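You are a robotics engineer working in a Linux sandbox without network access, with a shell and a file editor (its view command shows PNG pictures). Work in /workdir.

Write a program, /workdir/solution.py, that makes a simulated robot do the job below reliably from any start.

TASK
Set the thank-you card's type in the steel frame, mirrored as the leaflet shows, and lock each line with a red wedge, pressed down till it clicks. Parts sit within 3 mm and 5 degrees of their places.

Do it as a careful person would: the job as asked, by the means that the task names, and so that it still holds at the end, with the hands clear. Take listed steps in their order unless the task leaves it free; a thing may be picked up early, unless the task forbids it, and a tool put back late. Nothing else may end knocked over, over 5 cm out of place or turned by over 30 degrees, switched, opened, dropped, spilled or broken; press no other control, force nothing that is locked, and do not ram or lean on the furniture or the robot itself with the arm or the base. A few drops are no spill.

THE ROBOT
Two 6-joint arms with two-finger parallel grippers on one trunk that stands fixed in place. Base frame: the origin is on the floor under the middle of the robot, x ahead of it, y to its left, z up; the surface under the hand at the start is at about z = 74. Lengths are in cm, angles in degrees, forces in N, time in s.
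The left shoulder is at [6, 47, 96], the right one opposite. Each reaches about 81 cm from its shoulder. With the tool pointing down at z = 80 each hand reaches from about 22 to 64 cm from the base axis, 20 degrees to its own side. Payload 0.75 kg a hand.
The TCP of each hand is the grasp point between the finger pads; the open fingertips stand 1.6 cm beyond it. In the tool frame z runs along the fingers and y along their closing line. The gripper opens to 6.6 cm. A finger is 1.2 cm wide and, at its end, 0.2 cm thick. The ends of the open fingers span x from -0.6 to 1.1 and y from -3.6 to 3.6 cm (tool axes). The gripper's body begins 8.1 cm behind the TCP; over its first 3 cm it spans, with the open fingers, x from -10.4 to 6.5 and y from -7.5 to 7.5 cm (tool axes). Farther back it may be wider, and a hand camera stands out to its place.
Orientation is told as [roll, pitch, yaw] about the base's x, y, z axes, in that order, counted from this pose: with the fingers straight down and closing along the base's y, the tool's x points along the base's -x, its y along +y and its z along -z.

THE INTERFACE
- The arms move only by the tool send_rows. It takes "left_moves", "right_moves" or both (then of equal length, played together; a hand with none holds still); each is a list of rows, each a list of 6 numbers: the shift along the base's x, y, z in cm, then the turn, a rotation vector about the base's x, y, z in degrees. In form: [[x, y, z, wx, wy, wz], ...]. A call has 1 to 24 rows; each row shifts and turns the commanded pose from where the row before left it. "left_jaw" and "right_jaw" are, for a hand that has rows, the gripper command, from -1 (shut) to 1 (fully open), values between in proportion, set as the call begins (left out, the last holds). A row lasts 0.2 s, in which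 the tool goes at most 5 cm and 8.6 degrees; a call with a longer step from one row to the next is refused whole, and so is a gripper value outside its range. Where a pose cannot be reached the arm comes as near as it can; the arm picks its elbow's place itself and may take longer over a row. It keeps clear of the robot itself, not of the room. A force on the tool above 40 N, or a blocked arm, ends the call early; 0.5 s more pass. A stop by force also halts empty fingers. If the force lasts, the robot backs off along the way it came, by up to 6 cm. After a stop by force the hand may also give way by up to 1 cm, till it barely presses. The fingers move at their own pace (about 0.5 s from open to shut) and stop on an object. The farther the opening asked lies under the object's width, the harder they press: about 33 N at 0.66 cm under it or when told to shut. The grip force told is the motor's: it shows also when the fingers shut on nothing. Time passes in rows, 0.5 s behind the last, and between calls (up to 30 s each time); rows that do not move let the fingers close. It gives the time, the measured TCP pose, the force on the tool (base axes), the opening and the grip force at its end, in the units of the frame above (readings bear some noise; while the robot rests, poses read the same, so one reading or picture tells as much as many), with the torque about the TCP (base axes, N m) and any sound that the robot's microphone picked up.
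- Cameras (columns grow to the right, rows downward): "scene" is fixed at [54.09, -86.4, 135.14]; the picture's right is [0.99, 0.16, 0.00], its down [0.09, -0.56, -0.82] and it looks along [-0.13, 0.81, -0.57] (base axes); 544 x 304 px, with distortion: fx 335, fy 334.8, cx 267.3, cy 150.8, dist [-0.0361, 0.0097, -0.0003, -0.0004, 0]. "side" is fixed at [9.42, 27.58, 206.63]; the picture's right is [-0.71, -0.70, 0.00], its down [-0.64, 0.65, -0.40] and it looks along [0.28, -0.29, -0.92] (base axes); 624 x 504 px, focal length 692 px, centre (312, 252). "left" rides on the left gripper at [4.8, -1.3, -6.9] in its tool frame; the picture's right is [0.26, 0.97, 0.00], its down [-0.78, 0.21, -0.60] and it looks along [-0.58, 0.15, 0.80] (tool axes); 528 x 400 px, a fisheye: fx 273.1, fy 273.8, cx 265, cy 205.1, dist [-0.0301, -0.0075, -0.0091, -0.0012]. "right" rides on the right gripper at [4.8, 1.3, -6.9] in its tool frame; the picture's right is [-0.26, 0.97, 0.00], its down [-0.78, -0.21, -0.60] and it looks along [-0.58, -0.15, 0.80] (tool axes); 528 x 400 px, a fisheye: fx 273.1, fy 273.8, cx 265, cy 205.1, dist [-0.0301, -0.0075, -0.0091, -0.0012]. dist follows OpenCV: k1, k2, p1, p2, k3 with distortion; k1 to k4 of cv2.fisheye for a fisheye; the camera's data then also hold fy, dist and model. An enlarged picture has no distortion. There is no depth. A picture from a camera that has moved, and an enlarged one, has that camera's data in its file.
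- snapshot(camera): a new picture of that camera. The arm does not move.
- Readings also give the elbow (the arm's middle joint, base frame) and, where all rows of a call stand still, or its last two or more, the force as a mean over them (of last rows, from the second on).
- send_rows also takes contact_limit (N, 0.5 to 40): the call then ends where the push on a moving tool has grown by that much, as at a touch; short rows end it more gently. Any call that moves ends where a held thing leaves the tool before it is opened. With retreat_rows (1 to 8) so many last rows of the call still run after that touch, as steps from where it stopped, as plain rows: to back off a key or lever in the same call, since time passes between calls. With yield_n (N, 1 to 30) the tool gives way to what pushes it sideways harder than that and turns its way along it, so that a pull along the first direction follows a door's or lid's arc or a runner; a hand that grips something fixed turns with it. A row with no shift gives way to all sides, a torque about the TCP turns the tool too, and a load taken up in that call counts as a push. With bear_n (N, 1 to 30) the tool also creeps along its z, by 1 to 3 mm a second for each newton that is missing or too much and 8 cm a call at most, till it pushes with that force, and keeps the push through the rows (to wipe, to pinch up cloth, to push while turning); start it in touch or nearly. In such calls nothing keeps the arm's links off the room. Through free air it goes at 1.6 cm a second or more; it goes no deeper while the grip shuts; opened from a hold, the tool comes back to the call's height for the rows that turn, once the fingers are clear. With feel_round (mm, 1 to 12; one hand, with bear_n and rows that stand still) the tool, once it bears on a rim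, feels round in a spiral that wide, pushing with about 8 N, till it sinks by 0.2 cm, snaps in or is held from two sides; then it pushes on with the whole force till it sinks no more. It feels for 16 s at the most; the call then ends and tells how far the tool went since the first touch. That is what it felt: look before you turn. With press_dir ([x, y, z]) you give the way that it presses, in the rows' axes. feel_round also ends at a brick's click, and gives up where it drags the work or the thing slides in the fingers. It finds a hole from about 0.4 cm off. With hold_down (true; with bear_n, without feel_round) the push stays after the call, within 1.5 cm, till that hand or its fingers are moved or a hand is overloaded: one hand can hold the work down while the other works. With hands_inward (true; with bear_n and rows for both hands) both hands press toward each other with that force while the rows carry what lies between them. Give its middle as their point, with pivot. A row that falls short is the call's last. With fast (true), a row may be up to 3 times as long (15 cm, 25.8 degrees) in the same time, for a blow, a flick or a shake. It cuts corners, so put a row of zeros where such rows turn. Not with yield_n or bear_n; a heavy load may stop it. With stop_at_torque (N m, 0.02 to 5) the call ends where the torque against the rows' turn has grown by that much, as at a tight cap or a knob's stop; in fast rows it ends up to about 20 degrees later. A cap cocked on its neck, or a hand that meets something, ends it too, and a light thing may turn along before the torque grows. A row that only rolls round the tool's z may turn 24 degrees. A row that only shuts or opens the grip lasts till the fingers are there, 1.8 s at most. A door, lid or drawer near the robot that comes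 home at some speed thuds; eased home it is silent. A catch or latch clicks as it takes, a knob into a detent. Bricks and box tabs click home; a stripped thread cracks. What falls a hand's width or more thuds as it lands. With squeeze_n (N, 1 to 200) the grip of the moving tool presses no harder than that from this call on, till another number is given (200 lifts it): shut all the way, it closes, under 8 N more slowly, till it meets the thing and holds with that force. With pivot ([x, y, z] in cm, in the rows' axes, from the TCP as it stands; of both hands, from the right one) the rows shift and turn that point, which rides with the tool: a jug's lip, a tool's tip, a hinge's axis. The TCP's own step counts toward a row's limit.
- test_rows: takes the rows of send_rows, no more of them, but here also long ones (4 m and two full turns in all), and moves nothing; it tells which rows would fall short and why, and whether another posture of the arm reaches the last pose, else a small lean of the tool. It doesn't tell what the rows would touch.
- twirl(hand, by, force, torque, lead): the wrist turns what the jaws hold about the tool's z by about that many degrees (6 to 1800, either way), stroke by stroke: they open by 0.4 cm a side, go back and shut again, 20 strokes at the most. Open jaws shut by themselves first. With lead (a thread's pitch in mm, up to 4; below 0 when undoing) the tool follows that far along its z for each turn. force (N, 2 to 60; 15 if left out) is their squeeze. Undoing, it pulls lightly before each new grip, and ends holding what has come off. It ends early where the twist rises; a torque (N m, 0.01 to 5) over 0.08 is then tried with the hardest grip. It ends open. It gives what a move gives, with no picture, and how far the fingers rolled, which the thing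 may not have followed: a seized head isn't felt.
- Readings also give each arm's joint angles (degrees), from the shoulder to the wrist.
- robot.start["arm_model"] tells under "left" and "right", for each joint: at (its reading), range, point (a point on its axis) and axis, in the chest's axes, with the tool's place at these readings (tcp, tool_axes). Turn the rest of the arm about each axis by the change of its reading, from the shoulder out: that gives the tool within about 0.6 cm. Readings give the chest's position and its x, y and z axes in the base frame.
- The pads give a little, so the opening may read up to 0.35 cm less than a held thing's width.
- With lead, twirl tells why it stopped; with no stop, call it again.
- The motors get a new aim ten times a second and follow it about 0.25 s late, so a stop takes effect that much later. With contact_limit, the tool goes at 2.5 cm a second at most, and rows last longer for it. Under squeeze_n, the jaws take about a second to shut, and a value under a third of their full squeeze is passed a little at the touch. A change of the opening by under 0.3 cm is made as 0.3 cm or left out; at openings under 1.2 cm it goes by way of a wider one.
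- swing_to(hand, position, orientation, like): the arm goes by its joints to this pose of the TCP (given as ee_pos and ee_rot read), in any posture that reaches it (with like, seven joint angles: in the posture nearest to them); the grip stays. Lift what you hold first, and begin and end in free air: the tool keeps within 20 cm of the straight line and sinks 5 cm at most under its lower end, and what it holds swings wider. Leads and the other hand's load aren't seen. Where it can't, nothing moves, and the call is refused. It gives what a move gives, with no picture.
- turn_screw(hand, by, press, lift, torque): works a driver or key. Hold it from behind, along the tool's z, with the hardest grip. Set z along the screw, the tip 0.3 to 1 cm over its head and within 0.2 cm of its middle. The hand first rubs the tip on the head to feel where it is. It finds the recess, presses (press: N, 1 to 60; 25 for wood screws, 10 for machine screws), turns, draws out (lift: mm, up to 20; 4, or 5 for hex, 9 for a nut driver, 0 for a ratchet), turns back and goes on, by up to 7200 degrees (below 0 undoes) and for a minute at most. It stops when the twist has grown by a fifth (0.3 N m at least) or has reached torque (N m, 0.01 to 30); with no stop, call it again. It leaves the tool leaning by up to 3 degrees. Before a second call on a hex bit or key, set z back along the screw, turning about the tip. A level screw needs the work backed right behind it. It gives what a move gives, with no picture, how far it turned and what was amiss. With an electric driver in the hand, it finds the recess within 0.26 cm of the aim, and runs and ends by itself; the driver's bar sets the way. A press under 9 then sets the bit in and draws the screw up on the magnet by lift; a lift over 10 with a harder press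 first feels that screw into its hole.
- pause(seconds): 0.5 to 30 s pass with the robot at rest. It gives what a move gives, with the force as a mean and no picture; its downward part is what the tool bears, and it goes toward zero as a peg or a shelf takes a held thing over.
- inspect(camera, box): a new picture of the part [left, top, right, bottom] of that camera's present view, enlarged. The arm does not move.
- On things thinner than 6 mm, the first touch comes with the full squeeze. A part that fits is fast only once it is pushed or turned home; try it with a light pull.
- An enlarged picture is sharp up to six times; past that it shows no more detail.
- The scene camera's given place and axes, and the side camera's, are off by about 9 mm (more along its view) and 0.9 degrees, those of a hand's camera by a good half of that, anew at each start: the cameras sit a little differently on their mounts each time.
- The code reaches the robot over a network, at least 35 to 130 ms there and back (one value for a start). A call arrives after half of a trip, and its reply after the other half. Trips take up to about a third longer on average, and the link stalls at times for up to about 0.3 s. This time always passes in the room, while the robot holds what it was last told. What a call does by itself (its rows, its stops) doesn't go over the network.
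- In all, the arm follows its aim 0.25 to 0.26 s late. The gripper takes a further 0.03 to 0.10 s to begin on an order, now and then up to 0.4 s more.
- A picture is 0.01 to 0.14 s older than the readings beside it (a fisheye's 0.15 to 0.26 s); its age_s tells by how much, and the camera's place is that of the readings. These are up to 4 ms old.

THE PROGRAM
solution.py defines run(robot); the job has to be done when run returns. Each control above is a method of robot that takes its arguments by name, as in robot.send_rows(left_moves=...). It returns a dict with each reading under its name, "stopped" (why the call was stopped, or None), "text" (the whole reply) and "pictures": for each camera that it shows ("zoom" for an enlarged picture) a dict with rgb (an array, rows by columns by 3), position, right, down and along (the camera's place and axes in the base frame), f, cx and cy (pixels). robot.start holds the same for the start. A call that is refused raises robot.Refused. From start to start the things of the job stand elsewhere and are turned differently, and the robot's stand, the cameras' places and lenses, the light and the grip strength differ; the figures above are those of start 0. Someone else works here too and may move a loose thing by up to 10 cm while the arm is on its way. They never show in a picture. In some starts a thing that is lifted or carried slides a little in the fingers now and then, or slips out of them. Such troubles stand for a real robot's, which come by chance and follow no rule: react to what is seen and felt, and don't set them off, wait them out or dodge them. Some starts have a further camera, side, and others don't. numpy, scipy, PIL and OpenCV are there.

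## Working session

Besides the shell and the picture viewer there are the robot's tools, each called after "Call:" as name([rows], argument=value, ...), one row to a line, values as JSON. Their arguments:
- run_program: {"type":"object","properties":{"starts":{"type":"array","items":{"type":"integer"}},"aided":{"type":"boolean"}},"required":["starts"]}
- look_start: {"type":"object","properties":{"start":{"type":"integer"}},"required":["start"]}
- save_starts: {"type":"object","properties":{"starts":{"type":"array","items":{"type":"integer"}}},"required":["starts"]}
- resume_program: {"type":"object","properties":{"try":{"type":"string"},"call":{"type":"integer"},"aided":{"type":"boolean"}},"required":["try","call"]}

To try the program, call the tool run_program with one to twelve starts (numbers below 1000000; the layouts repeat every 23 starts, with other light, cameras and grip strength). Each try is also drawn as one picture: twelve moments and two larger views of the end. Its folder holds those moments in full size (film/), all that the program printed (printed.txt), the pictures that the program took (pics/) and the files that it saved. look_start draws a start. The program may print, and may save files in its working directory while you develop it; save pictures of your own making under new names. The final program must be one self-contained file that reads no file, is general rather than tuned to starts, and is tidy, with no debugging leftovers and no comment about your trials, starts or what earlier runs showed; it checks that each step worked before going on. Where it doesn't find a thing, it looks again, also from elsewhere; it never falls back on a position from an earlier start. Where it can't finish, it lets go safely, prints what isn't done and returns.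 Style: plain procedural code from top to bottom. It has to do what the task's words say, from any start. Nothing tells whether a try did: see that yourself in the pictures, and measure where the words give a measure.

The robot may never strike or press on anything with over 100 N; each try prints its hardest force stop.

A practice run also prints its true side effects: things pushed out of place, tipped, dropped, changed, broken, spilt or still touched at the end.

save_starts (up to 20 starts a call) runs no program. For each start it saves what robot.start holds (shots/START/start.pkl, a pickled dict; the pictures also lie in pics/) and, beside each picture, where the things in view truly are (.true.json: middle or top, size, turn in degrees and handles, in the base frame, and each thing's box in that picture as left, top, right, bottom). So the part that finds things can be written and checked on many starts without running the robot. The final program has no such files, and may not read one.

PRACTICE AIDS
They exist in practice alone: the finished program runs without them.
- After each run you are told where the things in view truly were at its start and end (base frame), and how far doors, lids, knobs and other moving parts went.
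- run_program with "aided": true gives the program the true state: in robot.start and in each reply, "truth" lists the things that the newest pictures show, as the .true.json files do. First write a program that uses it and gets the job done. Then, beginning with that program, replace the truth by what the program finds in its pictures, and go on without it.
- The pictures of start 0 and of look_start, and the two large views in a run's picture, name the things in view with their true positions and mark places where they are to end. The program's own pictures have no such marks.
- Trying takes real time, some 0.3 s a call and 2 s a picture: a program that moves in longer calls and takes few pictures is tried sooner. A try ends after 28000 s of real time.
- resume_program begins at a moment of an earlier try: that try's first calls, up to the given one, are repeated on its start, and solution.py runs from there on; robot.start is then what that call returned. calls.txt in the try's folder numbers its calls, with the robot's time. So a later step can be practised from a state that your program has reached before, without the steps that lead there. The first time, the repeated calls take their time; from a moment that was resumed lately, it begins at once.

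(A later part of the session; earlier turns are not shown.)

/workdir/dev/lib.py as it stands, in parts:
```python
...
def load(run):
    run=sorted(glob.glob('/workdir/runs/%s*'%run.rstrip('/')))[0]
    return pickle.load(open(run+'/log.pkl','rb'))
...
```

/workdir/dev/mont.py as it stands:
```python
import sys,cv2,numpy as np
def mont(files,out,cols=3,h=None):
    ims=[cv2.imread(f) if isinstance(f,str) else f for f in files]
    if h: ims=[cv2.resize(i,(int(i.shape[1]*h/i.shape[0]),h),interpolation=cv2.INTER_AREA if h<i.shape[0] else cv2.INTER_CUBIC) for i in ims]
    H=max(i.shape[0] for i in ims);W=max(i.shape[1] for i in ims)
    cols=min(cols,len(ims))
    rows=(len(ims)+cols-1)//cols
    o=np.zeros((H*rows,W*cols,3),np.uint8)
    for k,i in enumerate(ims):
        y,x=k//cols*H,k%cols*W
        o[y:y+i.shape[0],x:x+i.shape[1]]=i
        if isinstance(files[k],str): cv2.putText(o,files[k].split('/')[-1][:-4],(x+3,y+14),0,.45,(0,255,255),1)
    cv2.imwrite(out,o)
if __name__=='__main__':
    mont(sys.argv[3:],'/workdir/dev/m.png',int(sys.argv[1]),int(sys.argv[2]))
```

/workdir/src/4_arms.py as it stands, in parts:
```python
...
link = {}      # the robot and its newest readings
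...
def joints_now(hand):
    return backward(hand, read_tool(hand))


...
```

```bash
cd /workdir; grep -v "sits\|checkpoint\| frame 0" runs/025_start107/log.txt | cut -c1-175 | head -150
```

```text
 202 #114 v-1 plan wedge 1 0.40 right grip 0.00 0.00 to [ 37. -20.] -90.29 0.00 0.00
 208 #117 v0 take wedge 1 0.98 [-0.22  0.45  0.13 -0.02  0.01  0.22]
 211 #119 v0 at grip [-0.01 -0.08  0.18 -0.09 -0.07  0.17]
 213 #120 v0 shut 3.44 5.10
 222 #124 v1 held wedge 1 0.89 [ 0.    0.02 -0.07 -0.71  0.78 -0.43]
 225 #126 v1 put [-0.    0.08  0.18  0.27 -0.36 -0.08]
 235 #132 v2 docked? [-0.39 -0.13 -0.19  0.    0.    0.71]
 242 #135 v3 take T 0.92 [ 0.05 -0.23  0.26  0.03  0.01  0.59]
 247 #139 v3 at grip [ 0.06 -0.12 -0.02 -0.03  0.13 -0.1 ]
 248 #140 v3 shut 3.50 5.10
 257 #144 v4 held T 0.89 [ 0.01  0.04 -0.05  0.09  1.13 -0.19]
 260 #146 v4 put [ 0.31  0.2   0.37  0.28 -0.72  0.  ]
 276 #154 v4 REACH ['right hand out of reach, approached as far as the arm can: row 1 (row 1: joint 4, 6 at its end (1 is at the shoulder); short by 0.4 cm and 4.0 degrees)']
 277 #156 v4 REACH ['right hand out of reach, approached as far as the arm can: row 1 (row 1: joint 4, 6 at its end (1 is at the shoulder); short by 0.3 cm and 4.0 degrees)']
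 281 #157 v4 REACH ['right hand out of reach, approached as far as the arm can: row 14 (row 14: joint 4, 6 at its end (1 is at the shoulder); short by 0.6 cm and 2.0 degrees)'
 282 #159 v4 REACH ['right hand out of reach, approached as far as the arm can: row 1 (row 1: joint 4, 6 at its end (1 is at the shoulder); short by 1.8 cm and 2.0 degrees)']
 284 #161 v4 REACH ['right hand out of reach, approached as far as the arm can: row 1 (row 1: joint 4, 6 at its end (1 is at the shoulder); short by 0.5 cm and 1.0 degrees)']
 285 #162 v4 REACH ['right hand out of reach, approached as far as the arm can: row 2 (row 2: joint 4, 6 at its end (1 is at the shoulder); short by 1.0 cm and 2.0 degrees)']
 285 #162 v4 PUSHED T right 73.27
 288 #163 v4 REACH ['right hand out of reach, approached as far as the arm can: row 10 (row 10: joint 4, 6 at its end (1 is at the shoulder); short by 2.1 cm and 4.0 degrees)'
 291 #166 v5 REACH ['right hand out of reach, approached as far as the arm can: row 6 (row 6: joint 4, 6 at its end (1 is at the shoulder); short by 1.3 cm and 2.0 degrees)']
 296 #169 v6 REACH ['right hand out of reach, approached as far as the arm can: row 5 (row 5: joint 4, 6 at its end (1 is at the shoulder); short by 0.9 cm and 2.0 degrees)']
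 300 #172 v7 REACH ['right hand out of reach, approached as far as the arm can: row 5 (row 5: joint 4, 6 at its end (1 is at the shoulder); short by 2.6 cm and 4.0 degrees)']
 303 #175 v8 REACH ['right hand out of reach, approached as far as the arm can: row 4 (row 4: joint 4, 6 at its end (1 is at the shoulder); short by 1.8 cm and 3.0 degrees)']
 304 #177 v9 EXAMINED T 0.96 [ 79.3  -29.9   74.48] [ 0.04 -0.    1.  ] 14.59
 304 #177 v9 FOUND T [ 79.35 -29.9   75.63] r 75.31 lean 2.38 truth letter t block [78.5, -30.1, 75.2] 0
 307 #178 v9 REACH ['right hand out of reach, approached as far as the arm can: row 5 (row 5: joint 4, 6 at its end (1 is at the shoulder); short by 1.1 cm and 4.0 degrees)']
 308 #180 v10 take T 0.96 [-0.15 -0.08  0.12  0.   -0.02 -0.43]
 310 #181 v10 REACH ['right hand out of reach, approached as far as the arm can: row 6 (row 6: joint 4, 6 at its end (1 is at the shoulder); short by 0.7 cm and 3.0 degrees)']
 311 #182 v10 REACH ['right hand out of reach, approached as far as the arm can: row 2 (row 2: joint 4, 6 at its end (1 is at the shoulder); short by 0.8 cm and 3.0 degrees)']
 312 #183 v10 REACH ['right hand out of reach, approached as far as the arm can: row 1 (row 1: joint 4, 6 at its end (1 is at the shoulder); short by 0.7 cm and 3.0 degrees)']
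 313 #185 v10 REACH ['right hand out of reach, approached as far as the arm can: row 1 (row 1: joint 2, 4, 6 at its end (1 is at the shoulder); short by 0.4 cm and 2.0 degrees
 313 #185 v10 rake on [ 0.03 -0.28  0.76 -0.72 -0.35  1.13] [-16.1, -3.2, 3.7]
 316 #186 v10 REACH ["right hand out of reach, approached as far as the arm can: row 12 (row 12: the arm can't take that pose from this posture; short by 0.3 cm and 0.0 degree
 316 #186 v10 rake off [-3.86 -1.24  1.09 -1.35 -0.68  0.99] [13.3, -2.1, -8.3]
 323 #190 v10 REACH ['right hand out of reach, approached as far as the arm can: row 10 (row 10: joint 4, 6 at its end (1 is at the shoulder); short by 2.0 cm and 5.0 degrees)
 327 #193 v11 REACH ['right hand out of reach, approached as far as the arm can: row 5 (row 5: joint 4, 6 at its end (1 is at the shoulder); short by 1.1 cm and 1.0 degrees)']
 331 #196 v12 REACH ['right hand out of reach, approached as far as the arm can: row 4 (row 4: joint 4, 6 at its end (1 is at the shoulder); short by 0.9 cm and 2.0 degrees)']
 333 #199 v13 REACH ['right hand out of reach, approached as far as the arm can: row 4 (row 4: joint 4, 6 at its end (1 is at the shoulder); short by 2.1 cm and 4.0 degrees)']
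 335 #201 v14 EXAMINED T 0.94 [ 79.35 -29.89  74.39] [0.03 0.   1.  ] 13.85
 335 #201 v14 FOUND T [ 79.39 -29.89  75.54] r 75.36 lean 1.92 truth letter t block [78.5, -30.1, 75.2] 0
 338 #202 v14 REACH ['right hand out of reach, approached as far as the arm can: row 5 (row 5: joint 4, 6 at its end (1 is at the shoulder); short by 1.0 cm and 4.0 degrees)']
 339 #204 v15 take T 0.96 [-0.17 -0.12  0.19  0.01 -0.01  0.  ]
 341 #205 v15 REACH ['right hand out of reach, approached as far as the arm can: row 7 (row 7: joint 4, 6 at its end (1 is at the shoulder); short by 0.7 cm and 3.0 degrees)']
 342 #206 v15 REACH ['right hand out of reach, approached as far as the arm can: row 1 (row 1: joint 4, 6 at its end (1 is at the shoulder); short by 0.6 cm and 3.0 degrees)']
 344 #208 v15 REACH ['right hand out of reach, approached as far as the arm can: row 1 (row 1: joint 4, 6 at its end (1 is at the shoulder); short by 0.6 cm and 3.0 degrees)']
 346 #209 v15 REACH ['right hand out of reach, approached as far as the arm can: row 5 (row 5: joint 2, 4, 6 at its end (1 is at the shoulder); short by 0.4 cm and 2.0 degrees
 346 #209 v15 rake on [ 0.21 -0.14  0.31 -0.31 -1.2   0.84] [-16.6, -8.2, 5.8]
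 348 #210 v15 REACH ["right hand out of reach, approached as far as the arm can: row 11 (row 11: the arm can't take that pose from this posture; short by 0.4 cm and 1.0 degree
 348 #210 v15 rake off [-3.46 -1.06 -0.11 -1.89 -0.92  1.27] [13.7, -1.6, -9.6]
 355 #214 v15 REACH ['right hand out of reach, approached as far as the arm can: row 10 (row 10: joint 4, 6 at its end (1 is at the shoulder); short by 1.1 cm and 3.0 degrees)
 359 #217 v16 REACH ['right hand out of reach, approached as far as the arm can: row 2 (row 2: joint 4, 6 at its end (1 is at the shoulder); short by 0.8 cm and 5.0 degrees)']
 370 #223 v18 REACH ['right hand out of reach, approached as far as the arm can: row 17 (row 17: joint 4 at its end (1 is at the shoulder); short by 0.2 cm and 4.0 degrees)']
 374 #226 v19 REACH ['right hand out of reach, approached as far as the arm can: row 8 (row 8: joint 4 at its end (1 is at the shoulder); short by 0.5 cm and 4.0 degrees)']
 375 #228 v20 EXAMINED T 0.24 [ 55.88 -20.39  76.96] [1.   0.02 0.05] 90.92
 382 #229 v20 REACH ['right hand out of reach, approached as far as the arm can: row 7 (row 7: joint 4, 6 at its end (1 is at the shoulder); short by 1.6 cm and 2.0 degrees)']
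 386 #232 v21 REACH ['right hand out of reach, approached as far as the arm can: row 2 (row 2: joint 4, 6 at its end (1 is at the shoulder); short by 1.0 cm and 6.0 degrees)']
 397 #238 v23 REACH ['right hand out of reach, approached as far as the arm can: row 18 (row 18: joint 4 at its end (1 is at the shoulder); short by 0.4 cm and 7.0 degrees)']
 401 #241 v24 REACH ['right hand out of reach, approached as far as the arm can: row 9 (row 9: joint 4, 6 at its end (1 is at the shoulder); short by 0.4 cm and 4.0 degrees)']
 402 #243 v25 EXAMINED T 0.22 [ 57.27 -17.    76.27] [0.98 0.01 0.18] 90.71
 410 #244 v25 REACH ['right hand out of reach, approached as far as the arm can: row 7 (row 7: joint 4, 6 at its end (1 is at the shoulder); short by 3.4 cm and 5.0 degrees)']
 418 #250 v27 REACH ['right hand out of reach, approached as far as the arm can: row 5 (row 5: joint 4, 6 at its end (1 is at the shoulder); short by 1.1 cm and 3.0 degrees)']
 422 #253 v28 REACH ['right hand out of reach, approached as far as the arm can: row 8 (row 8: joint 4, 6 at its end (1 is at the shoulder); short by 1.8 cm and 2.0 degrees)']
 426 #256 v29 REACH ['right hand out of reach, approached as far as the arm can: row 2 (row 2: joint 4, 6 at its end (1 is at the shoulder); short by 2.3 cm and 3.0 degrees)']
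 442 #264 v31 REACH ['right hand out of reach, approached as far as the arm can: row 5 (row 5: joint 4, 6 at its end (1 is at the shoulder); short by 0.7 cm and 2.0 degrees)']
 451 #270 v33 REACH ['right hand out of reach, approached as far as the arm can: row 6 (row 6: joint 4, 6 at its end (1 is at the shoulder); short by 1.4 cm and 3.0 degrees)']
 454 #273 v34 REACH ['right hand out of reach, approached as far as the arm can: row 7 (row 7: joint 4, 6 at its end (1 is at the shoulder); short by 2.5 cm and 5.0 degrees)']
 459 #276 v35 REACH ['right hand out of reach, approached as far as the arm can: row 10 (row 10: joint 4, 6 at its end (1 is at the shoulder); short by 1.0 cm and 2.0 degrees)
 467 #282 v37 REACH ['right hand out of reach, approached as far as the arm can: row 3 (row 3: joint 4, 6 at its end (1 is at the shoulder); short by 2.2 cm and 5.0 degrees)']
 476 #288 v39 REACH ['right hand out of reach, approached as far as the arm can: row 4 (row 4: joint 4, 6 at its end (1 is at the shoulder); short by 2.4 cm and 3.0 degrees)']
 484 #294 v41 REACH ['right hand out of reach, approached as far as the arm can: row 2 (row 2: joint 4, 6 at its end (1 is at the shoulder); short by 2.3 cm and 7.0 degrees)']
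 516 #310 v46 EXAMINED T 0.27 [62.53 31.99 76.62] [ 0.01 -0.   -1.  ] -94.95
 569 #332 v53 EXAMINED T 0.29 [55.01 36.5  75.22] [ 1.   -0.08 -0.04] 85.11
 615 #351 v59 EXAMINED T 0.35 [52.31 33.48 76.24] [ 0.09  0.07 -0.99] 176.52
 637 #359 v61 REACH ['right hand out of reach, approached as far as the arm can: row 5 (row 5: joint 4, 6 at its end (1 is at the shoulder); short by 3.3 cm and 6.0 degrees)']
 640 #362 v62 REACH ['right hand out of reach, approached as far as the arm can: row 2 (row 2: joint 4, 6 at its end (1 is at the shoulder); short by 2.1 cm and 6.0 degrees)']
 672 #378 v67 EXAMINED T 0.33 [54.94 32.93 75.71] [-0.02 -0.01 -1.  ] -94.97
 724 #400 v74 EXAMINED T 0.25 [55.73 35.   75.18] [0.08 1.   0.01] 175.36
 766 #416 v79 EXAMINED T 0.40 [52.81 31.56 75.49] [ 0.08  0.99 -0.12] -94.46
 806 #432 v84 EXAMINED T 0.37 [52.41 33.53 76.29] [ 0.02 -0.07 -1.  ] 174.63
 817 #435 v85 TROUBLE set_part ('T',) T was not found
 830 #442 v85 REACH ['right hand out of reach, approached as far as the arm can: row 8 (row 8: joint 4, 6 at its end (1 is at the shoulder); short by 1.0 cm and 2.0 degrees)']
 835 #445 v86 REACH ['right hand out of reach, approached as far as the arm can: row 5 (row 5: joint 4, 6 at its end (1 is at the shoulder); short by 1.0 cm and 1.0 degrees)']
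 840 #448 v87 REACH ['right hand out of reach, approached as far as the arm can: row 6 (row 6: joint 4, 6 at its end (1 is at the shoulder); short by 1.9 cm and 3.0 degrees)']
 844 #451 v88 REACH ['right hand out of reach, approached as far as the arm can: row 7 (row 7: joint 4, 6 at its end (1 is at the shoulder); short by 3.5 cm and 2.0 degrees)']
 848 #454 v89 REACH ['right hand out of reach, approached as far as the arm can: row 4 (row 4: joint 4, 6 at its end (1 is at the shoulder); short by 0.9 cm and 2.0 degrees)']
 851 #457 v90 REACH ['right hand out of reach, approached as far as the arm can: row 3 (row 3: joint 4, 6 at its end (1 is at the shoulder); short by 1.0 cm and 2.0 degrees)']
 852 #459 v91 EXAMINED T 0.94 [ 79.35 -29.9   74.39] [ 0.02 -0.01  1.  ] 14.25
 852 #459 v91 FOUND T [ 79.38 -29.91  75.54] r 75.34 lean 1.40 truth letter t block [78.5, -30.1, 75.2] 0
 856 #460 v91 REACH ['right hand out of reach, approached as far as the arm can: row 5 (row 5: joint 4, 6 at its end (1 is at the shoulder); short by 1.0 cm and 4.0 degrees)']
 857 #462 v92 take T 0.96 [-0.09 -0.07  0.12  0.01  0.    0.26]
 859 #463 v92 REACH ['right hand out of reach, approached as far as the arm can: row 6 (row 6: joint 4, 6 at its end (1 is at the shoulder); short by 0.8 cm and 3.0 degrees)']
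 860 #464 v92 REACH ['right hand out of reach, approached as far as the arm can: row 1 (row 1: joint 4, 6 at its end (1 is at the shoulder); short by 0.8 cm and 3.0 degrees)']
 861 #465 v92 REACH ['right hand out of reach, approached as far as the arm can: row 1 (row 1: joint 4, 6 at its end (1 is at the shoulder); short by 0.6 cm and 3.0 degrees)']
 862 #466 v92 REACH ['right hand out of reach, approached as far as the arm can: row 1 (row 1: joint 4, 6 at its end (1 is at the shoulder); short by 0.4 cm and 2.0 degrees)']
 863 #467 v92 REACH ['right hand out of reach, approached as far as the arm can: row 5 (row 5: joint 2, 4, 6 at its end (1 is at the shoulder); short by 0.3 cm and 2.0 degrees
 863 #467 v92 rake on [ 0.18 -0.25  0.41 -1.26 -0.77  1.45] [-15.9, -1.0, 6.4]
 866 #468 v92 rake off [-4.27 -1.58 -0.12 -1.91 -0.19  0.77] [14.0, -1.0, -8.1]
 867 #469 v92 REACH ['right hand out of reach, approached as far as the arm can: row 2 (row 2: joint 4, 6 at its end (1 is at the shoulder); short by 0.7 cm and 2.0 degrees)']
 873 #472 v92 REACH ['right hand out of reach, approached as far as the arm can: row 11 (row 11: joint 4, 6 at its end (1 is at the shoulder); short by 0.9 cm and 3.0 degrees)
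 877 #475 v93 REACH ['right hand out of reach, approached as far as the arm can: row 2 (row 2: joint 4, 6 at its end (1 is at the shoulder); short by 1.2 cm and 5.0 degrees)']
 888 #481 v95 REACH ['right hand out of reach, approached as far as the arm can: row 17 (row 17: joint 4 at its end (1 is at the shoulder); short by 0.2 cm and 4.0 degrees)']
 892 #484 v96 REACH ['right hand out of reach, approached as far as the arm can: row 8 (row 8: joint 4 at its end (1 is at the shoulder); short by 0.5 cm and 4.0 degrees)']
 893 #486 v97 EXAMINED T 0.24 [ 56.61 -19.52  77.82] [-0.02  0.01 -1.  ] -179.87
 900 #487 v97 REACH ['right hand out of reach, approached as far as the arm can: row 7 (row 7: joint 4, 6 at its end (1 is at the shoulder); short by 0.8 cm and 2.0 degrees)']
 904 #490 v98 REACH ['right hand out of reach, approached as far as the arm can: row 2 (row 2: joint 4, 6 at its end (1 is at the shoulder); short by 1.1 cm and 6.0 degrees)']
 915 #496 v100 REACH ['right hand out of reach, approached as far as the arm can: row 14 (row 14: joint 4 at its end (1 is at the shoulder); short by 0.2 cm and 4.0 degrees)']
 918 #499 v101 REACH ['right hand out of reach, approached as far as the arm can: row 8 (row 8: joint 4 at its end (1 is at the shoulder); short by 0.3 cm and 5.0 degrees)']
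 919 #501 v102 EXAMINED T 0.17 [ 56.88 -17.63  77.1 ] [0.98 0.01 0.21] 90.61
 928 #502 v102 REACH ['right hand out of reach, approached as far as the arm can: row 10 (row 10: joint 4, 6 at its end (1 is at the shoulder); short by 3.2 cm and 6.0 degrees
 936 #508 v104 REACH ['right hand out of reach, approached as far as the arm can: row 6 (row 6: joint 4, 6 at its end (1 is at the shoulder); short by 1.0 cm and 3.0 degrees)'
 941 #511 v105 REACH ['right hand out of reach, approached as far as the arm can: row 9 (row 9: joint 4, 6 at its end (1 is at the shoulder); short by 0.8 cm and 2.0 degrees)'
 946 #514 v106 REACH ['right hand out of reach, approached as far as the arm can: row 2 (row 2: joint 4, 6 at its end (1 is at the shoulder); short by 2.2 cm and 3.0 degrees)'
 962 #522 v108 REACH ['right hand out of reach, approached as far as the arm can: row 5 (row 5: joint 4, 6 at its end (1 is at the shoulder); short by 1.8 cm and 3.0 degrees)'
 971 #528 v110 REACH ['right hand out of reach, approached as far as the arm can: row 7 (row 7: joint 4, 6 at its end (1 is at the shoulder); short by 3.8 cm and 6.0 degrees)'
 974 #531 v111 REACH ['right hand out of reach, approached as far as the arm can: row 6 (row 6: joint 4, 6 at its end (1 is at the shoulder); short by 2.9 cm and 5.0 degrees)'
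 982 #537 v113 REACH ['right hand out of reach, approached as far as the arm can: row 3 (row 3: joint 4, 6 at its end (1 is at the shoulder); short by 1.1 cm and 3.0 degrees)'
 986 #540 v114 REACH ['right hand out of reach, approached as far as the arm can: row 6 (row 6: joint 4, 6 at its end (1 is at the shoulder); short by 0.7 cm and 3.0 degrees)'
 995 #546 v116 REACH ['right hand out of reach, approached as far as the arm can: row 4 (row 4: joint 4, 6 at its end (1 is at the shoulder); short by 1.2 cm and 3.0 degrees)'
 999 #549 v117 REACH ['right hand out of reach, approached as far as the arm can: row 2 (row 2: joint 4, 6 at its end (1 is at the shoulder); short by 2.0 cm and 5.0 degrees)'
1010 #555 v119 REACH ['right hand out of reach, approached as far as the arm can: row 17 (row 17: joint 4 at its end (1 is at the shoulder); short by 0.2 cm and 4.0 degrees)']
1014 #558 v120 REACH ['right hand out of reach, approached as far as the arm can: row 8 (row 8: joint 4 at its end (1 is at the shoulder); short by 0.5 cm and 4.0 degrees)']
1015 #560 v121 EXAMINED T 0.18 [37.03 -2.74 78.91] [-0.07  0.01 -1.  ] -92.54
1020 #561 v121 REACH ['right hand out of reach, approached as far as the arm can: row 6 (row 6: joint 4, 6 at its end (1 is at the shoulder); short by 1.1 cm and 2.0 degrees)'
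1023 #564 v122 REACH ['right hand out of reach, approached as far as the arm can: row 2 (row 2: joint 4, 6 at its end (1 is at the shoulder); short by 0.6 cm and 2.0 degrees)'
1055 #580 v127 EXAMINED T 0.29 [62.54 32.02 76.7 ] [ 0.01 -0.   -1.  ] 85.22
1105 #599 v133 EXAMINED T 0.30 [64.89 32.15 75.83] [ 0.  0. -1.] -5.15
1144 #615 v138 EXAMINED T 0.21 [54.36 33.02 76.41] [ 0.   -0.01 -1.  ] 85.20
1176 #629 v142 REACH ['right hand out of reach, approached as far as the arm can: row 5 (row 5: joint 4, 6 at its end (1 is at the shoulder); short by 3.2 cm and 6.0 degrees)'
1178 #632 v143 REACH ['right hand out of reach, approached as far as the arm can: row 2 (row 2: joint 4, 6 at its end (1 is at the shoulder); short by 2.2 cm and 6.0 degrees)'
1211 #648 v148 EXAMINED T 0.30 [63.43 31.98 76.18] [ 0.06 -0.   -1.  ] 86.03
1257 #667 v154 EXAMINED T 0.33 [63.69 32.73 74.84] [-0.08 -1.    0.02] -94.69
1297 #683 v159 EXAMINED T 0.29 [55.09 36.33 75.49] [ 1.   -0.09  0.01] 84.69
1339 #699 v164 EXAMINED T 0.38 [52.83 32.94 76.31] [ 0.02 -0.03 -1.  ] -94.68
1378 #715 v169 EXAMINED T 0.30 [54.95 36.49 75.1 ] [ 0.99 -0.09 -0.09] -95.27
1390 #718 v170 TROUBLE set_part ('T',) T was not found
1403 #725 v170 REACH ['right hand out of reach, approached as far as the arm can: row 8 (row 8: joint 4, 6 at its end (1 is at the shoulder); short by 0.9 cm and 2.0 degrees)'
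1408 #728 v171 REACH ['right hand out of reach, approached as far as the arm can: row 6 (row 6: joint 4, 6 at its end (1 is at the shoulder); short by 1.8 cm and 2.0 degrees)'
1413 #731 v172 REACH ['right hand out of reach, approached as far as the arm can: row 6 (row 6: joint 4, 6 at its end (1 is at the shoulder); short by 0.7 cm and 2.0 degrees)'
1417 #734 v173 REACH ['right hand out of reach, approached as far as the arm can: row 6 (row 6: joint 4, 6 at its end (1 is at the shoulder); short by 1.3 cm and 1.0 degrees)'
1421 #737 v174 REACH ['right hand out of reach, approached as far as the arm can: row 5 (row 5: joint 4, 6 at its end (1 is at the shoulder); short by 1.7 cm and 3.0 degrees)'
1424 #740 v175 REACH ['right hand out of reach, approached as far as the arm can: row 4 (row 4: joint 4, 6 at its end (1 is at the shoulder); short by 1.2 cm and 3.0 degrees)'
1425 #742 v176 EXAMINED T 0.98 [ 79.27 -29.91  74.51] [ 0.03 -0.    1.  ] 14.26
1425 #742 v176 FOUND T [ 79.31 -29.92  75.66] r 75.27 lean 1.83 truth letter t block [78.5, -30.1, 75.2] 0
1428 #743 v176 REACH ['right hand out of reach, approached as far as the arm can: row 5 (row 5: joint 4, 6 at its end (1 is at the shoulder); short by 1.0 cm and 4.0 degrees)'
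1429 #745 v177 take T 0.96 [-0.1  -0.08  0.09  0.01 -0.01  0.04]
1431 #746 v177 REACH ['right hand out of reach, approached as far as the arm can: row 5 (row 5: joint 4, 6 at its end (1 is at the shoulder); short by 0.8 cm and 4.0 degrees)'
1432 #747 v177 REACH ['right hand out of reach, approached as far as the arm can: row 1 (row 1: joint 4, 6 at its end (1 is at the shoulder); short by 0.8 cm and 3.0 degrees)'
1433 #748 v177 REACH ['right hand out of reach, approached as far as the arm can: row 1 (row 1: joint 4, 6 at its end (1 is at the shoulder); short by 0.6 cm and 2.0 degrees)'
1434 #749 v177 REACH ['right hand out of reach, approached as far as the arm can: row 1 (row 1: joint 4, 6 at its end (1 is at the shoulder); short by 0.5 cm and 3.0 degrees)'
```

```bash
cd /workdir; cat > dev/t_j.py <<'E'
exec(open('/workdir/dev/lib.py').read())
D=load(sys.argv[1]);off=int(sys.argv[2]);hand=sys.argv[3]
for i in range(int(sys.argv[4]),int(sys.argv[5])):
    n,kw,r,a=D['calls'][i-off-1]
    if n!='send_rows' or hand+'_moves' not in kw: continue
    link['reading']=r
    print(i,len(kw[hand+'_moves']),'read',np.array(r[hand+'_joint angles'])[[0,1,3,4,5,6]].round(0),'mine',joints_now(hand).round(0),'aim',a[hand][0].round(0))
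E
python3 dev/t_j.py 025 114 right 143 166; python3 - <<'E'
exec(open('/workdir/dev/lib.py').read())
# any wrist flips in ordinary runs?
for r in sorted(glob.glob('/workdir/runs/019*')+glob.glob('/workdir/runs/02[0-4]*')):
    C=pickle.load(open(r+'/log.pkl','rb'))['calls'];o=[]
    for h in ('left','right'):
        q=np.array([c[2][h+'_joint angles'] for c in C if h+'_joint angles' in c[2]])
        o+=[h,'q5 min %.0f'%q[:,5].min(),'|q4| max %.0f'%abs(q[:,4]).max(),'|q6| max %.0f'%abs(q[:,6]).max(),'q3 min %.0f'%q[:,3].min()]
    print(r.split('/')[-1],*o)
E
```

```text
145 3 read [  9.  65.  45.  19.  41. -30.] mine [  9.  64.  45.  19.  41. -30.] aim [  9.  64.  45.  19.  40. -30.]
146 4 read [  9.  66.  44.  19.  39. -30.] mine [  9.  65.  44.  20.  39. -30.] aim [  9.  66.  45.  20.  39. -30.]
147 2 read [  9.  66.  44.  19.  39. -29.] mine [  9.  65.  44.  19.  39. -30.] aim [  9.  66.  45.  20.  39. -30.]
148 3 read [  9.  66.  44.  19.  39. -30.] mine [  9.  65.  44.  19.  39. -30.] aim [  9.  65.  44.  19.  39. -30.]
149 4 read [  9.  62.  44.  18.  44. -27.] mine [  9.  62.  44.  18.  43. -27.] aim [  9.  61.  45.  18.  43. -28.]
150 24 read [  12.   50.   74. -125.   15.  123.] mine [  11.   50.   74. -125.   15.  123.] aim [  12.   48.   86. -177.    6.  180.]
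151 10 read [  12.   47.   86. -171.    6.  173.] mine [  12.   47.   86. -172.    6.  173.] aim [  12.   48.   86. -177.    6.  180.]
152 7 read [  12.   52.   85. -172.   10.  175.] mine [  13.   52.   85. -172.   10.  175.] aim [  12.   52.   85. -178.    9.  180.]
153 2 read [  12.   52.   84. -174.    9.  175.] mine [  12.   52.   84. -175.    9.  175.] aim [  12.   52.   85. -178.    9.  180.]
154 2 read [  12.   52.   84. -174.    9.  175.] mine [  12.   52.   84. -174.    9.  175.] aim [  12.   52.   85. -178.    9.  180.]
155 2 read [  12.   52.   84. -176.    8.  176.] mine [  12.   52.   84. -175.    9.  175.] aim [  12.   52.   85. -178.    9.  180.]
156 2 read [  12.   52.   84. -176.    8.  176.] mine [  12.   52.   84. -176.    9.  176.] aim [  12.   52.   85. -178.    9.  180.]
157 15 read [  12.   65.   54. -174.   -8.  176.] mine [12. 65. 55.  6.  8. -4.] aim [12. 66. 52.  1.  9.  1.]
158 2 read [  12.   67.   52. -174.   -9.  176.] mine [12. 67. 52.  6.  9. -4.] aim [12. 66. 52.  1.  9.  1.]
159 2 read [  12.   67.   52. -174.  -10.  176.] mine [12. 67. 52.  6.  9. -4.] aim [12. 66. 52.  1.  9.  1.]
160 2 read [  12.   67.   52. -174.  -10.  176.] mine [12. 67. 52.  6.  9. -4.] aim [12. 66. 52.  1.  9.  1.]
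161 2 read [  12.   67.   52. -173.   -9.  174.] mine [12. 67. 52.  7.  9. -7.] aim [12. 66. 52.  1.  9.  1.]
162 6 read [  12.   65.   56. -174.   -6.  175.] mine [12. 65. 56.  6.  6. -5.] aim [12. 56. 64.  1.  8.  1.]
163 15 read [  13.   47.   64. -175.  -43.  176.] mine [13. 47. 64.  5. 43. -4.] aim [15. 38. 65.  2. 67. -1.]
019_start12 left q5 min 29 |q4| max 59 |q6| max 146 q3 min 16 right q5 min 19 |q4| max 62 |q6| max 152 q3 min 17
019_start15 left q5 min 20 |q4| max 60 |q6| max 127 q3 min 21 right q5 min 30 |q4| max 42 |q6| max 146 q3 min 13
019_start17 left q5 min 12 |q4| max 67 |q6| max 151 q3 min 17 right q5 min 23 |q4| max 60 |q6| max 134 q3 min 16
019_start6 left q5 min 22 |q4| max 62 |q6| max 154 q3 min 18 right q5 min 21 |q4| max 46 |q6| max 145 q3 min 16
020_start10 left q5 min 22 |q4| max 63 |q6| max 155 q3 min 12 right q5 min 13 |q4| max 117 |q6| max 168 q3 min 23
020_start11 left q5 min 12 |q4| max 96 |q6| max 152 q3 min 19 right q5 min 10 |q4| max 89 |q6| max 152 q3 min 18
020_start16 left q5 min 17 |q4| max 28 |q6| max 155 q3 min 17 right q5 min 13 |q4| max 111 |q6| max 155 q3 min 24
020_start7 left q5 min 12 |q4| max 99 |q6| max 146 q3 min 34 right q5 min 21 |q4| max 95 |q6| max 145 q3 min 29
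021_start18 left q5 min 29 |q4| max 28 |q6| max 128 q3 min 31 right q5 min 17 |q4| max 55 |q6| max 155 q3 min 30
021_start19 left q5 min 21 |q4| max 60 |q6| max 129 q3 min 30 right q5 min 22 |q4| max 52 |q6| max 167 q3 min 14
021_start20 left q5 min 32 |q4| max 70 |q6| max 146 q3 min 23 right q5 min 20 |q4| max 81 |q6| max 139 q3 min 41
021_start22 left q5 min 22 |q4| max 50 |q6| max 135 q3 min 19 right q5 min 22 |q4| max 52 |q6| max 147 q3 min 32
022_start101 left q5 min 33 |q4| max 34 |q6| max 153 q3 min 14 right q5 min 25 |q4| max 45 |q6| max 144 q3 min 37
022_start102 left q5 min 22 |q4| max 66 |q6| max 154 q3 min 18 right q5 min 21 |q4| max 58 |q6| max 168 q3 min 37
022_start103 left q5 min 33 |q4| max 46 |q6| max 152 q3 min 25 right q5 min 22 |q4| max 52 |q6| max 144 q3 min 20
022_start104 left q5 min 29 |q4| max 55 |q6| max 143 q3 min 14 right q5 min 22 |q4| max 60 |q6| max 151 q3 min 32
022_start105 left q5 min 32 |q4| max 32 |q6| max 140 q3 min 30 right q5 min 12 |q4| max 58 |q6| max 148 q3 min 12
022_start106 left q5 min 18 |q4| max 66 |q6| max 153 q3 min 18 right q5 min 25 |q4| max 60 |q6| max 144 q3 min 24
022_start107 left q5 min 26 |q4| max 52 |q6| max 129 q3 min 12 right q5 min 29 |q4| max 44 |q6| max 147 q3 min 23
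022_start108 left q5 min 32 |q4| max 28 |q6| max 151 q3 min 12 right q5 min 25 |q4| max 45 |q6| max 153 q3 min 27
023_start107 left q5 min 29 |q4| max 38 |q6| max 114 q3 min 14 right q5 min 30 |q4| max 31 |q6| max 98 q3 min 82
024_start107 left q5 min 2 |q4| max 51 |q6| max 118 q3 min 14 right q5 min 32 |q4| max 34 |q6| max 109 q3 min 57
```

```bash
cd /workdir; grep -v "sits\|checkpoint\| frame 0\|EXAMINED T 0.[1-4]\|right hand out of reach" runs/025_start107/log.txt | cut -c1-165 | awk '$1>2100' | head -60; python3 - <<'E'
import pickle
C=pickle.load(open('/workdir/runs/025_start107/log.pkl','rb'))['calls']
for i,c in enumerate(C):
    if c[2].get('stopped'): print(i+115,list(c[1])[:1],c[2]['stopped'][:70],c[2]['right_joint angles'],c[2]['right_ee_pos'])
E
```

```text
2423 #1361 v331 TROUBLE set_part ('T',) T was not found
2437 #1369 v332 take flower 0.87 [ 0.39 -0.05 -0.13 -0.01  0.02 -0.27]
2440 #1372 v332 at grip [ 0.05  0.06 -0.03 -0.13 -0.02  0.18]
2442 #1373 v332 shut 3.47 5.10
2446 #1376 v333 held flower 0.69 [-0.05  0.07 -0.    0.22  0.46  0.09]
2449 #1378 v333 put [ 0.28 -0.12  0.23 -0.51 -0.92  0.11]
2466 #1386 v333 REACH ["left hand out of reach, approached as far as the arm can: row 6 (row 6: the arm can't take that pose from this posture; short by 0.3 cm and 1
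2467 #1387 v333 REACH ["left hand out of reach, approached as far as the arm can: row 1 (row 1: the arm can't take that pose from this posture; short by 0.9 cm and 2
2468 #1388 v333 REACH ["left hand out of reach, approached as far as the arm can: row 1 (row 1: the arm can't take that pose from this posture; short by 0.8 cm and 2
2468 #1389 v333 REACH ["left hand out of reach, approached as far as the arm can: row 1 (row 1: the arm can't take that pose from this posture; short by 0.9 cm and 2
2469 #1390 v333 REACH ["left hand out of reach, approached as far as the arm can: row 1 (row 1: the arm can't take that pose from this posture; short by 1.0 cm and 2
2470 #1391 v333 REACH ["left hand out of reach, approached as far as the arm can: row 1 (row 1: the arm can't take that pose from this posture; short by 1.1 cm and 2
2470 #1391 v333 PUSHED flower left 74.17
2471 #1392 v333 REACH ["left hand out of reach, approached as far as the arm can: row 1 (row 1: the arm can't take that pose from this posture; short by 0.6 cm and 2
2476 #1395 v334 REACH ['left hand out of reach, approached as far as the arm can: row 11 (row 11: joint 4, 6 at its end (1 is at the shoulder); short by 1.1 cm and 5
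2480 #1398 v335 REACH ['left hand out of reach, approached as far as the arm can: row 5 (row 5: joint 4, 6 at its end (1 is at the shoulder); short by 2.5 cm and 5.0
2483 #1401 v336 REACH ['left hand out of reach, approached as far as the arm can: row 2 (row 2: joint 4, 6 at its end (1 is at the shoulder); short by 1.8 cm and 6.0
2490 #1406 v338 FOUND flower [68.   10.42 76.08] r 71.99 lean 0.01 truth flower block [66.6, 11.9, 75.2] 0
2490 #1406 v338 plan flower 3.06 left grip 180.00 44.01 to [ 33. -14.] 89.71 0.00 44.00
2496 #1409 v339 take flower 0.78 [-0.43  0.31 -0.06 -0.02 -0.01  0.22]
2501 #1413 v339 at grip [-0.03  0.02  0.    0.23 -0.03 -0.16]
2503 #1414 v339 shut 3.50 5.10
2505 #1415 v339 REACH ['left hand out of reach, approached as far as the arm can: row 9 (row 9: joint 4, 6 at its end (1 is at the shoulder); short by 2.6 cm and 7.0
2506 #1417 v340 held flower 0.59 [ 0.12  0.   -0.1   0.94 -0.92 -0.36]
2508 #1418 v340 REACH ['left hand out of reach, approached as far as the arm can: row 1 (row 1: joint 4, 6 at its end (1 is at the shoulder); short by 0.8 cm and 2.0
2515 #1420 v340 REACH ['left hand out of reach, approached as far as the arm can: row 8 (row 8: joint 4, 6 at its end (1 is at the shoulder); short by 0.5 cm and 2.0
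2520 #1421 v340 put [ 6.86  4.28  3.7  -0.67 -0.88 31.73]
2520 #1421 v340 TROUBLE set_part ('flower',) there is no room for flower on that spot
2522 #1422 v340 TROUBLE in recover the left arm was stopped (row 1 steps farther than a row can; nothing moved)
2530 #1427 v341 held flower 0.73 [-0.01 -0.01 -0.    0.44 -0.9   0.16]
2533 #1429 v341 put [ 0.13 -0.29  0.05 -0.73 -0.38  0.03]
2540 #1433 v341 REACH ['left hand out of reach, approached as far as the arm can: row 16 (row 16: joint 4 at its end (1 is at the shoulder); short by 2.8 cm and 5.0 
2544 #1437 v342 take flower 0.91 [0.4  1.29 0.31 0.01 0.02 0.94]
2547 #1440 v343 take flower 0.95 [ 0.02 -0.06  0.07  0.01  0.02  0.11]
2555 #1448 v343 at grip [ -2.93  -3.5    4.86  15.4   22.93 -41.17]
2555 #1448 v343 TROUBLE set_part ('flower',) the fingers did not get down beside flower
2564 #1456 v344 take flower 0.93 [ 0.   -0.03  0.12  0.   -0.    0.29]
2570 #1463 v344 at grip [ -0.92  -1.73   5.83  14.91  22.51 -20.15]
2570 #1463 v344 TROUBLE set_part ('flower',) the fingers did not get down beside flower
2578 #1471 v345 take flower 0.93 [ 0.    0.03 -0.02  0.01 -0.   -0.33]
2584 #1478 v345 at grip [-0.4  -1.76  5.58 14.46 21.36 -9.18]
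2584 #1478 v345 TROUBLE set_part ('flower',) the fingers did not get down beside flower
2592 #1486 v346 take flower 0.93 [ 0.02 -0.02  0.03  0.01 -0.01  0.14]
2598 #1493 v346 at grip [ 0.09 -1.71  4.69 14.58 19.89 -2.75]
2598 #1493 v346 TROUBLE set_part ('flower',) the fingers did not get down beside flower
2606 #1501 v347 take flower 0.94 [ 0.   -0.03  0.04  0.01 -0.02 -0.47]
2612 #1508 v347 at grip [ 0.47 -1.57  4.46 15.54 18.22  1.17]
2612 #1508 v347 TROUBLE set_part ('flower',) the fingers did not get down beside flower
2646 #1528 v348 shove [ -2.61  -2.12   1.44   4.82 -32.93  53.3 ] [5.4, 4.3, 16.7]
2646 #1528 v348 TROUBLE return_frame () the right arm was stopped (row 1 steps farther than a row can; nothing moved)
2665 #1543 v349 TROUBLE return_frame () the right arm was stopped (stopped in row 5 (right hand): the force on the tool passed its limit at 46 N (the readings are fr
2682 #1558 v350 shove [ -2.73  -4.12   0.95   3.67 -30.13  12.35] [-14.6, -16.3, 23.5]
2682 #1558 v350 TROUBLE return_frame () the right arm was stopped (stopped in row 3 (right hand): the force on the tool passed its limit at 54 N (the readings are fr
2699 #1573 v351 shove [ -3.19  -3.94   0.93   3.45 -28.71   6.52] [-4.0, -3.6, 3.4]
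2699 #1573 v351 TROUBLE return_frame () the right arm was stopped (stopped in row 3 (right hand): the force on the tool passed its limit at 40 N (the readings are fr
2716 #1588 v352 shove [ -4.11   0.01   1.12   3.58 -27.73   2.93] [-5.4, -10.1, 3.4]
2716 #1588 v352 TROUBLE return_frame () the right arm was stopped (row 1 steps farther than a row can; nothing moved)
2732 #1603 v353 shove [ -2.67   1.4    2.37   3.8  -27.81   3.7 ] [5.2, 4.3, -2.6]
2732 #1603 v353 TROUBLE return_frame () the right arm was stopped (stopped in row 2 (right hand): the force on the tool passed its limit at 40 N (the readings are fr
2741 #1612 v354 REACH ['left hand out of reach, approached as far as the arm can: row 3 (row 3: joint 4 at its end (1 is at the shoulder); short by 1.3 cm and 3.0 de
1121 ['right_moves'] stopped in row 11 (right hand): the arm was blocked; the commanded pos [46.6, -7.4, 0.0, 133.0, -174.8, -43.4, 176.3] [25.9, -24.11, 89.5]
1543 ['right_moves'] stopped in row 5 (right hand): the force on the tool passed its limit  [13.4, 27.8, 0.0, 121.6, -94.4, -18.2, 175.3] [47.15, -30.82, 77.31]
1558 ['right_moves'] stopped in row 3 (right hand): the force on the tool passed its limit  [15.9, 26.8, 0.0, 124.4, -78.5, -13.0, 174.1] [46.64, -30.87, 77.2]
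1573 ['right_moves'] stopped in row 3 (right hand): the force on the tool passed its limit  [17.5, 26.1, 0.0, 125.6, -71.7, -10.8, 174.6] [46.03, -30.68, 77.13]
1603 ['right_moves'] stopped in row 2 (right hand): the force on the tool passed its limit  [28.1, 25.4, 0.0, 123.1, -53.0, -4.5, 175.7] [45.19, -24.68, 78.46]
```

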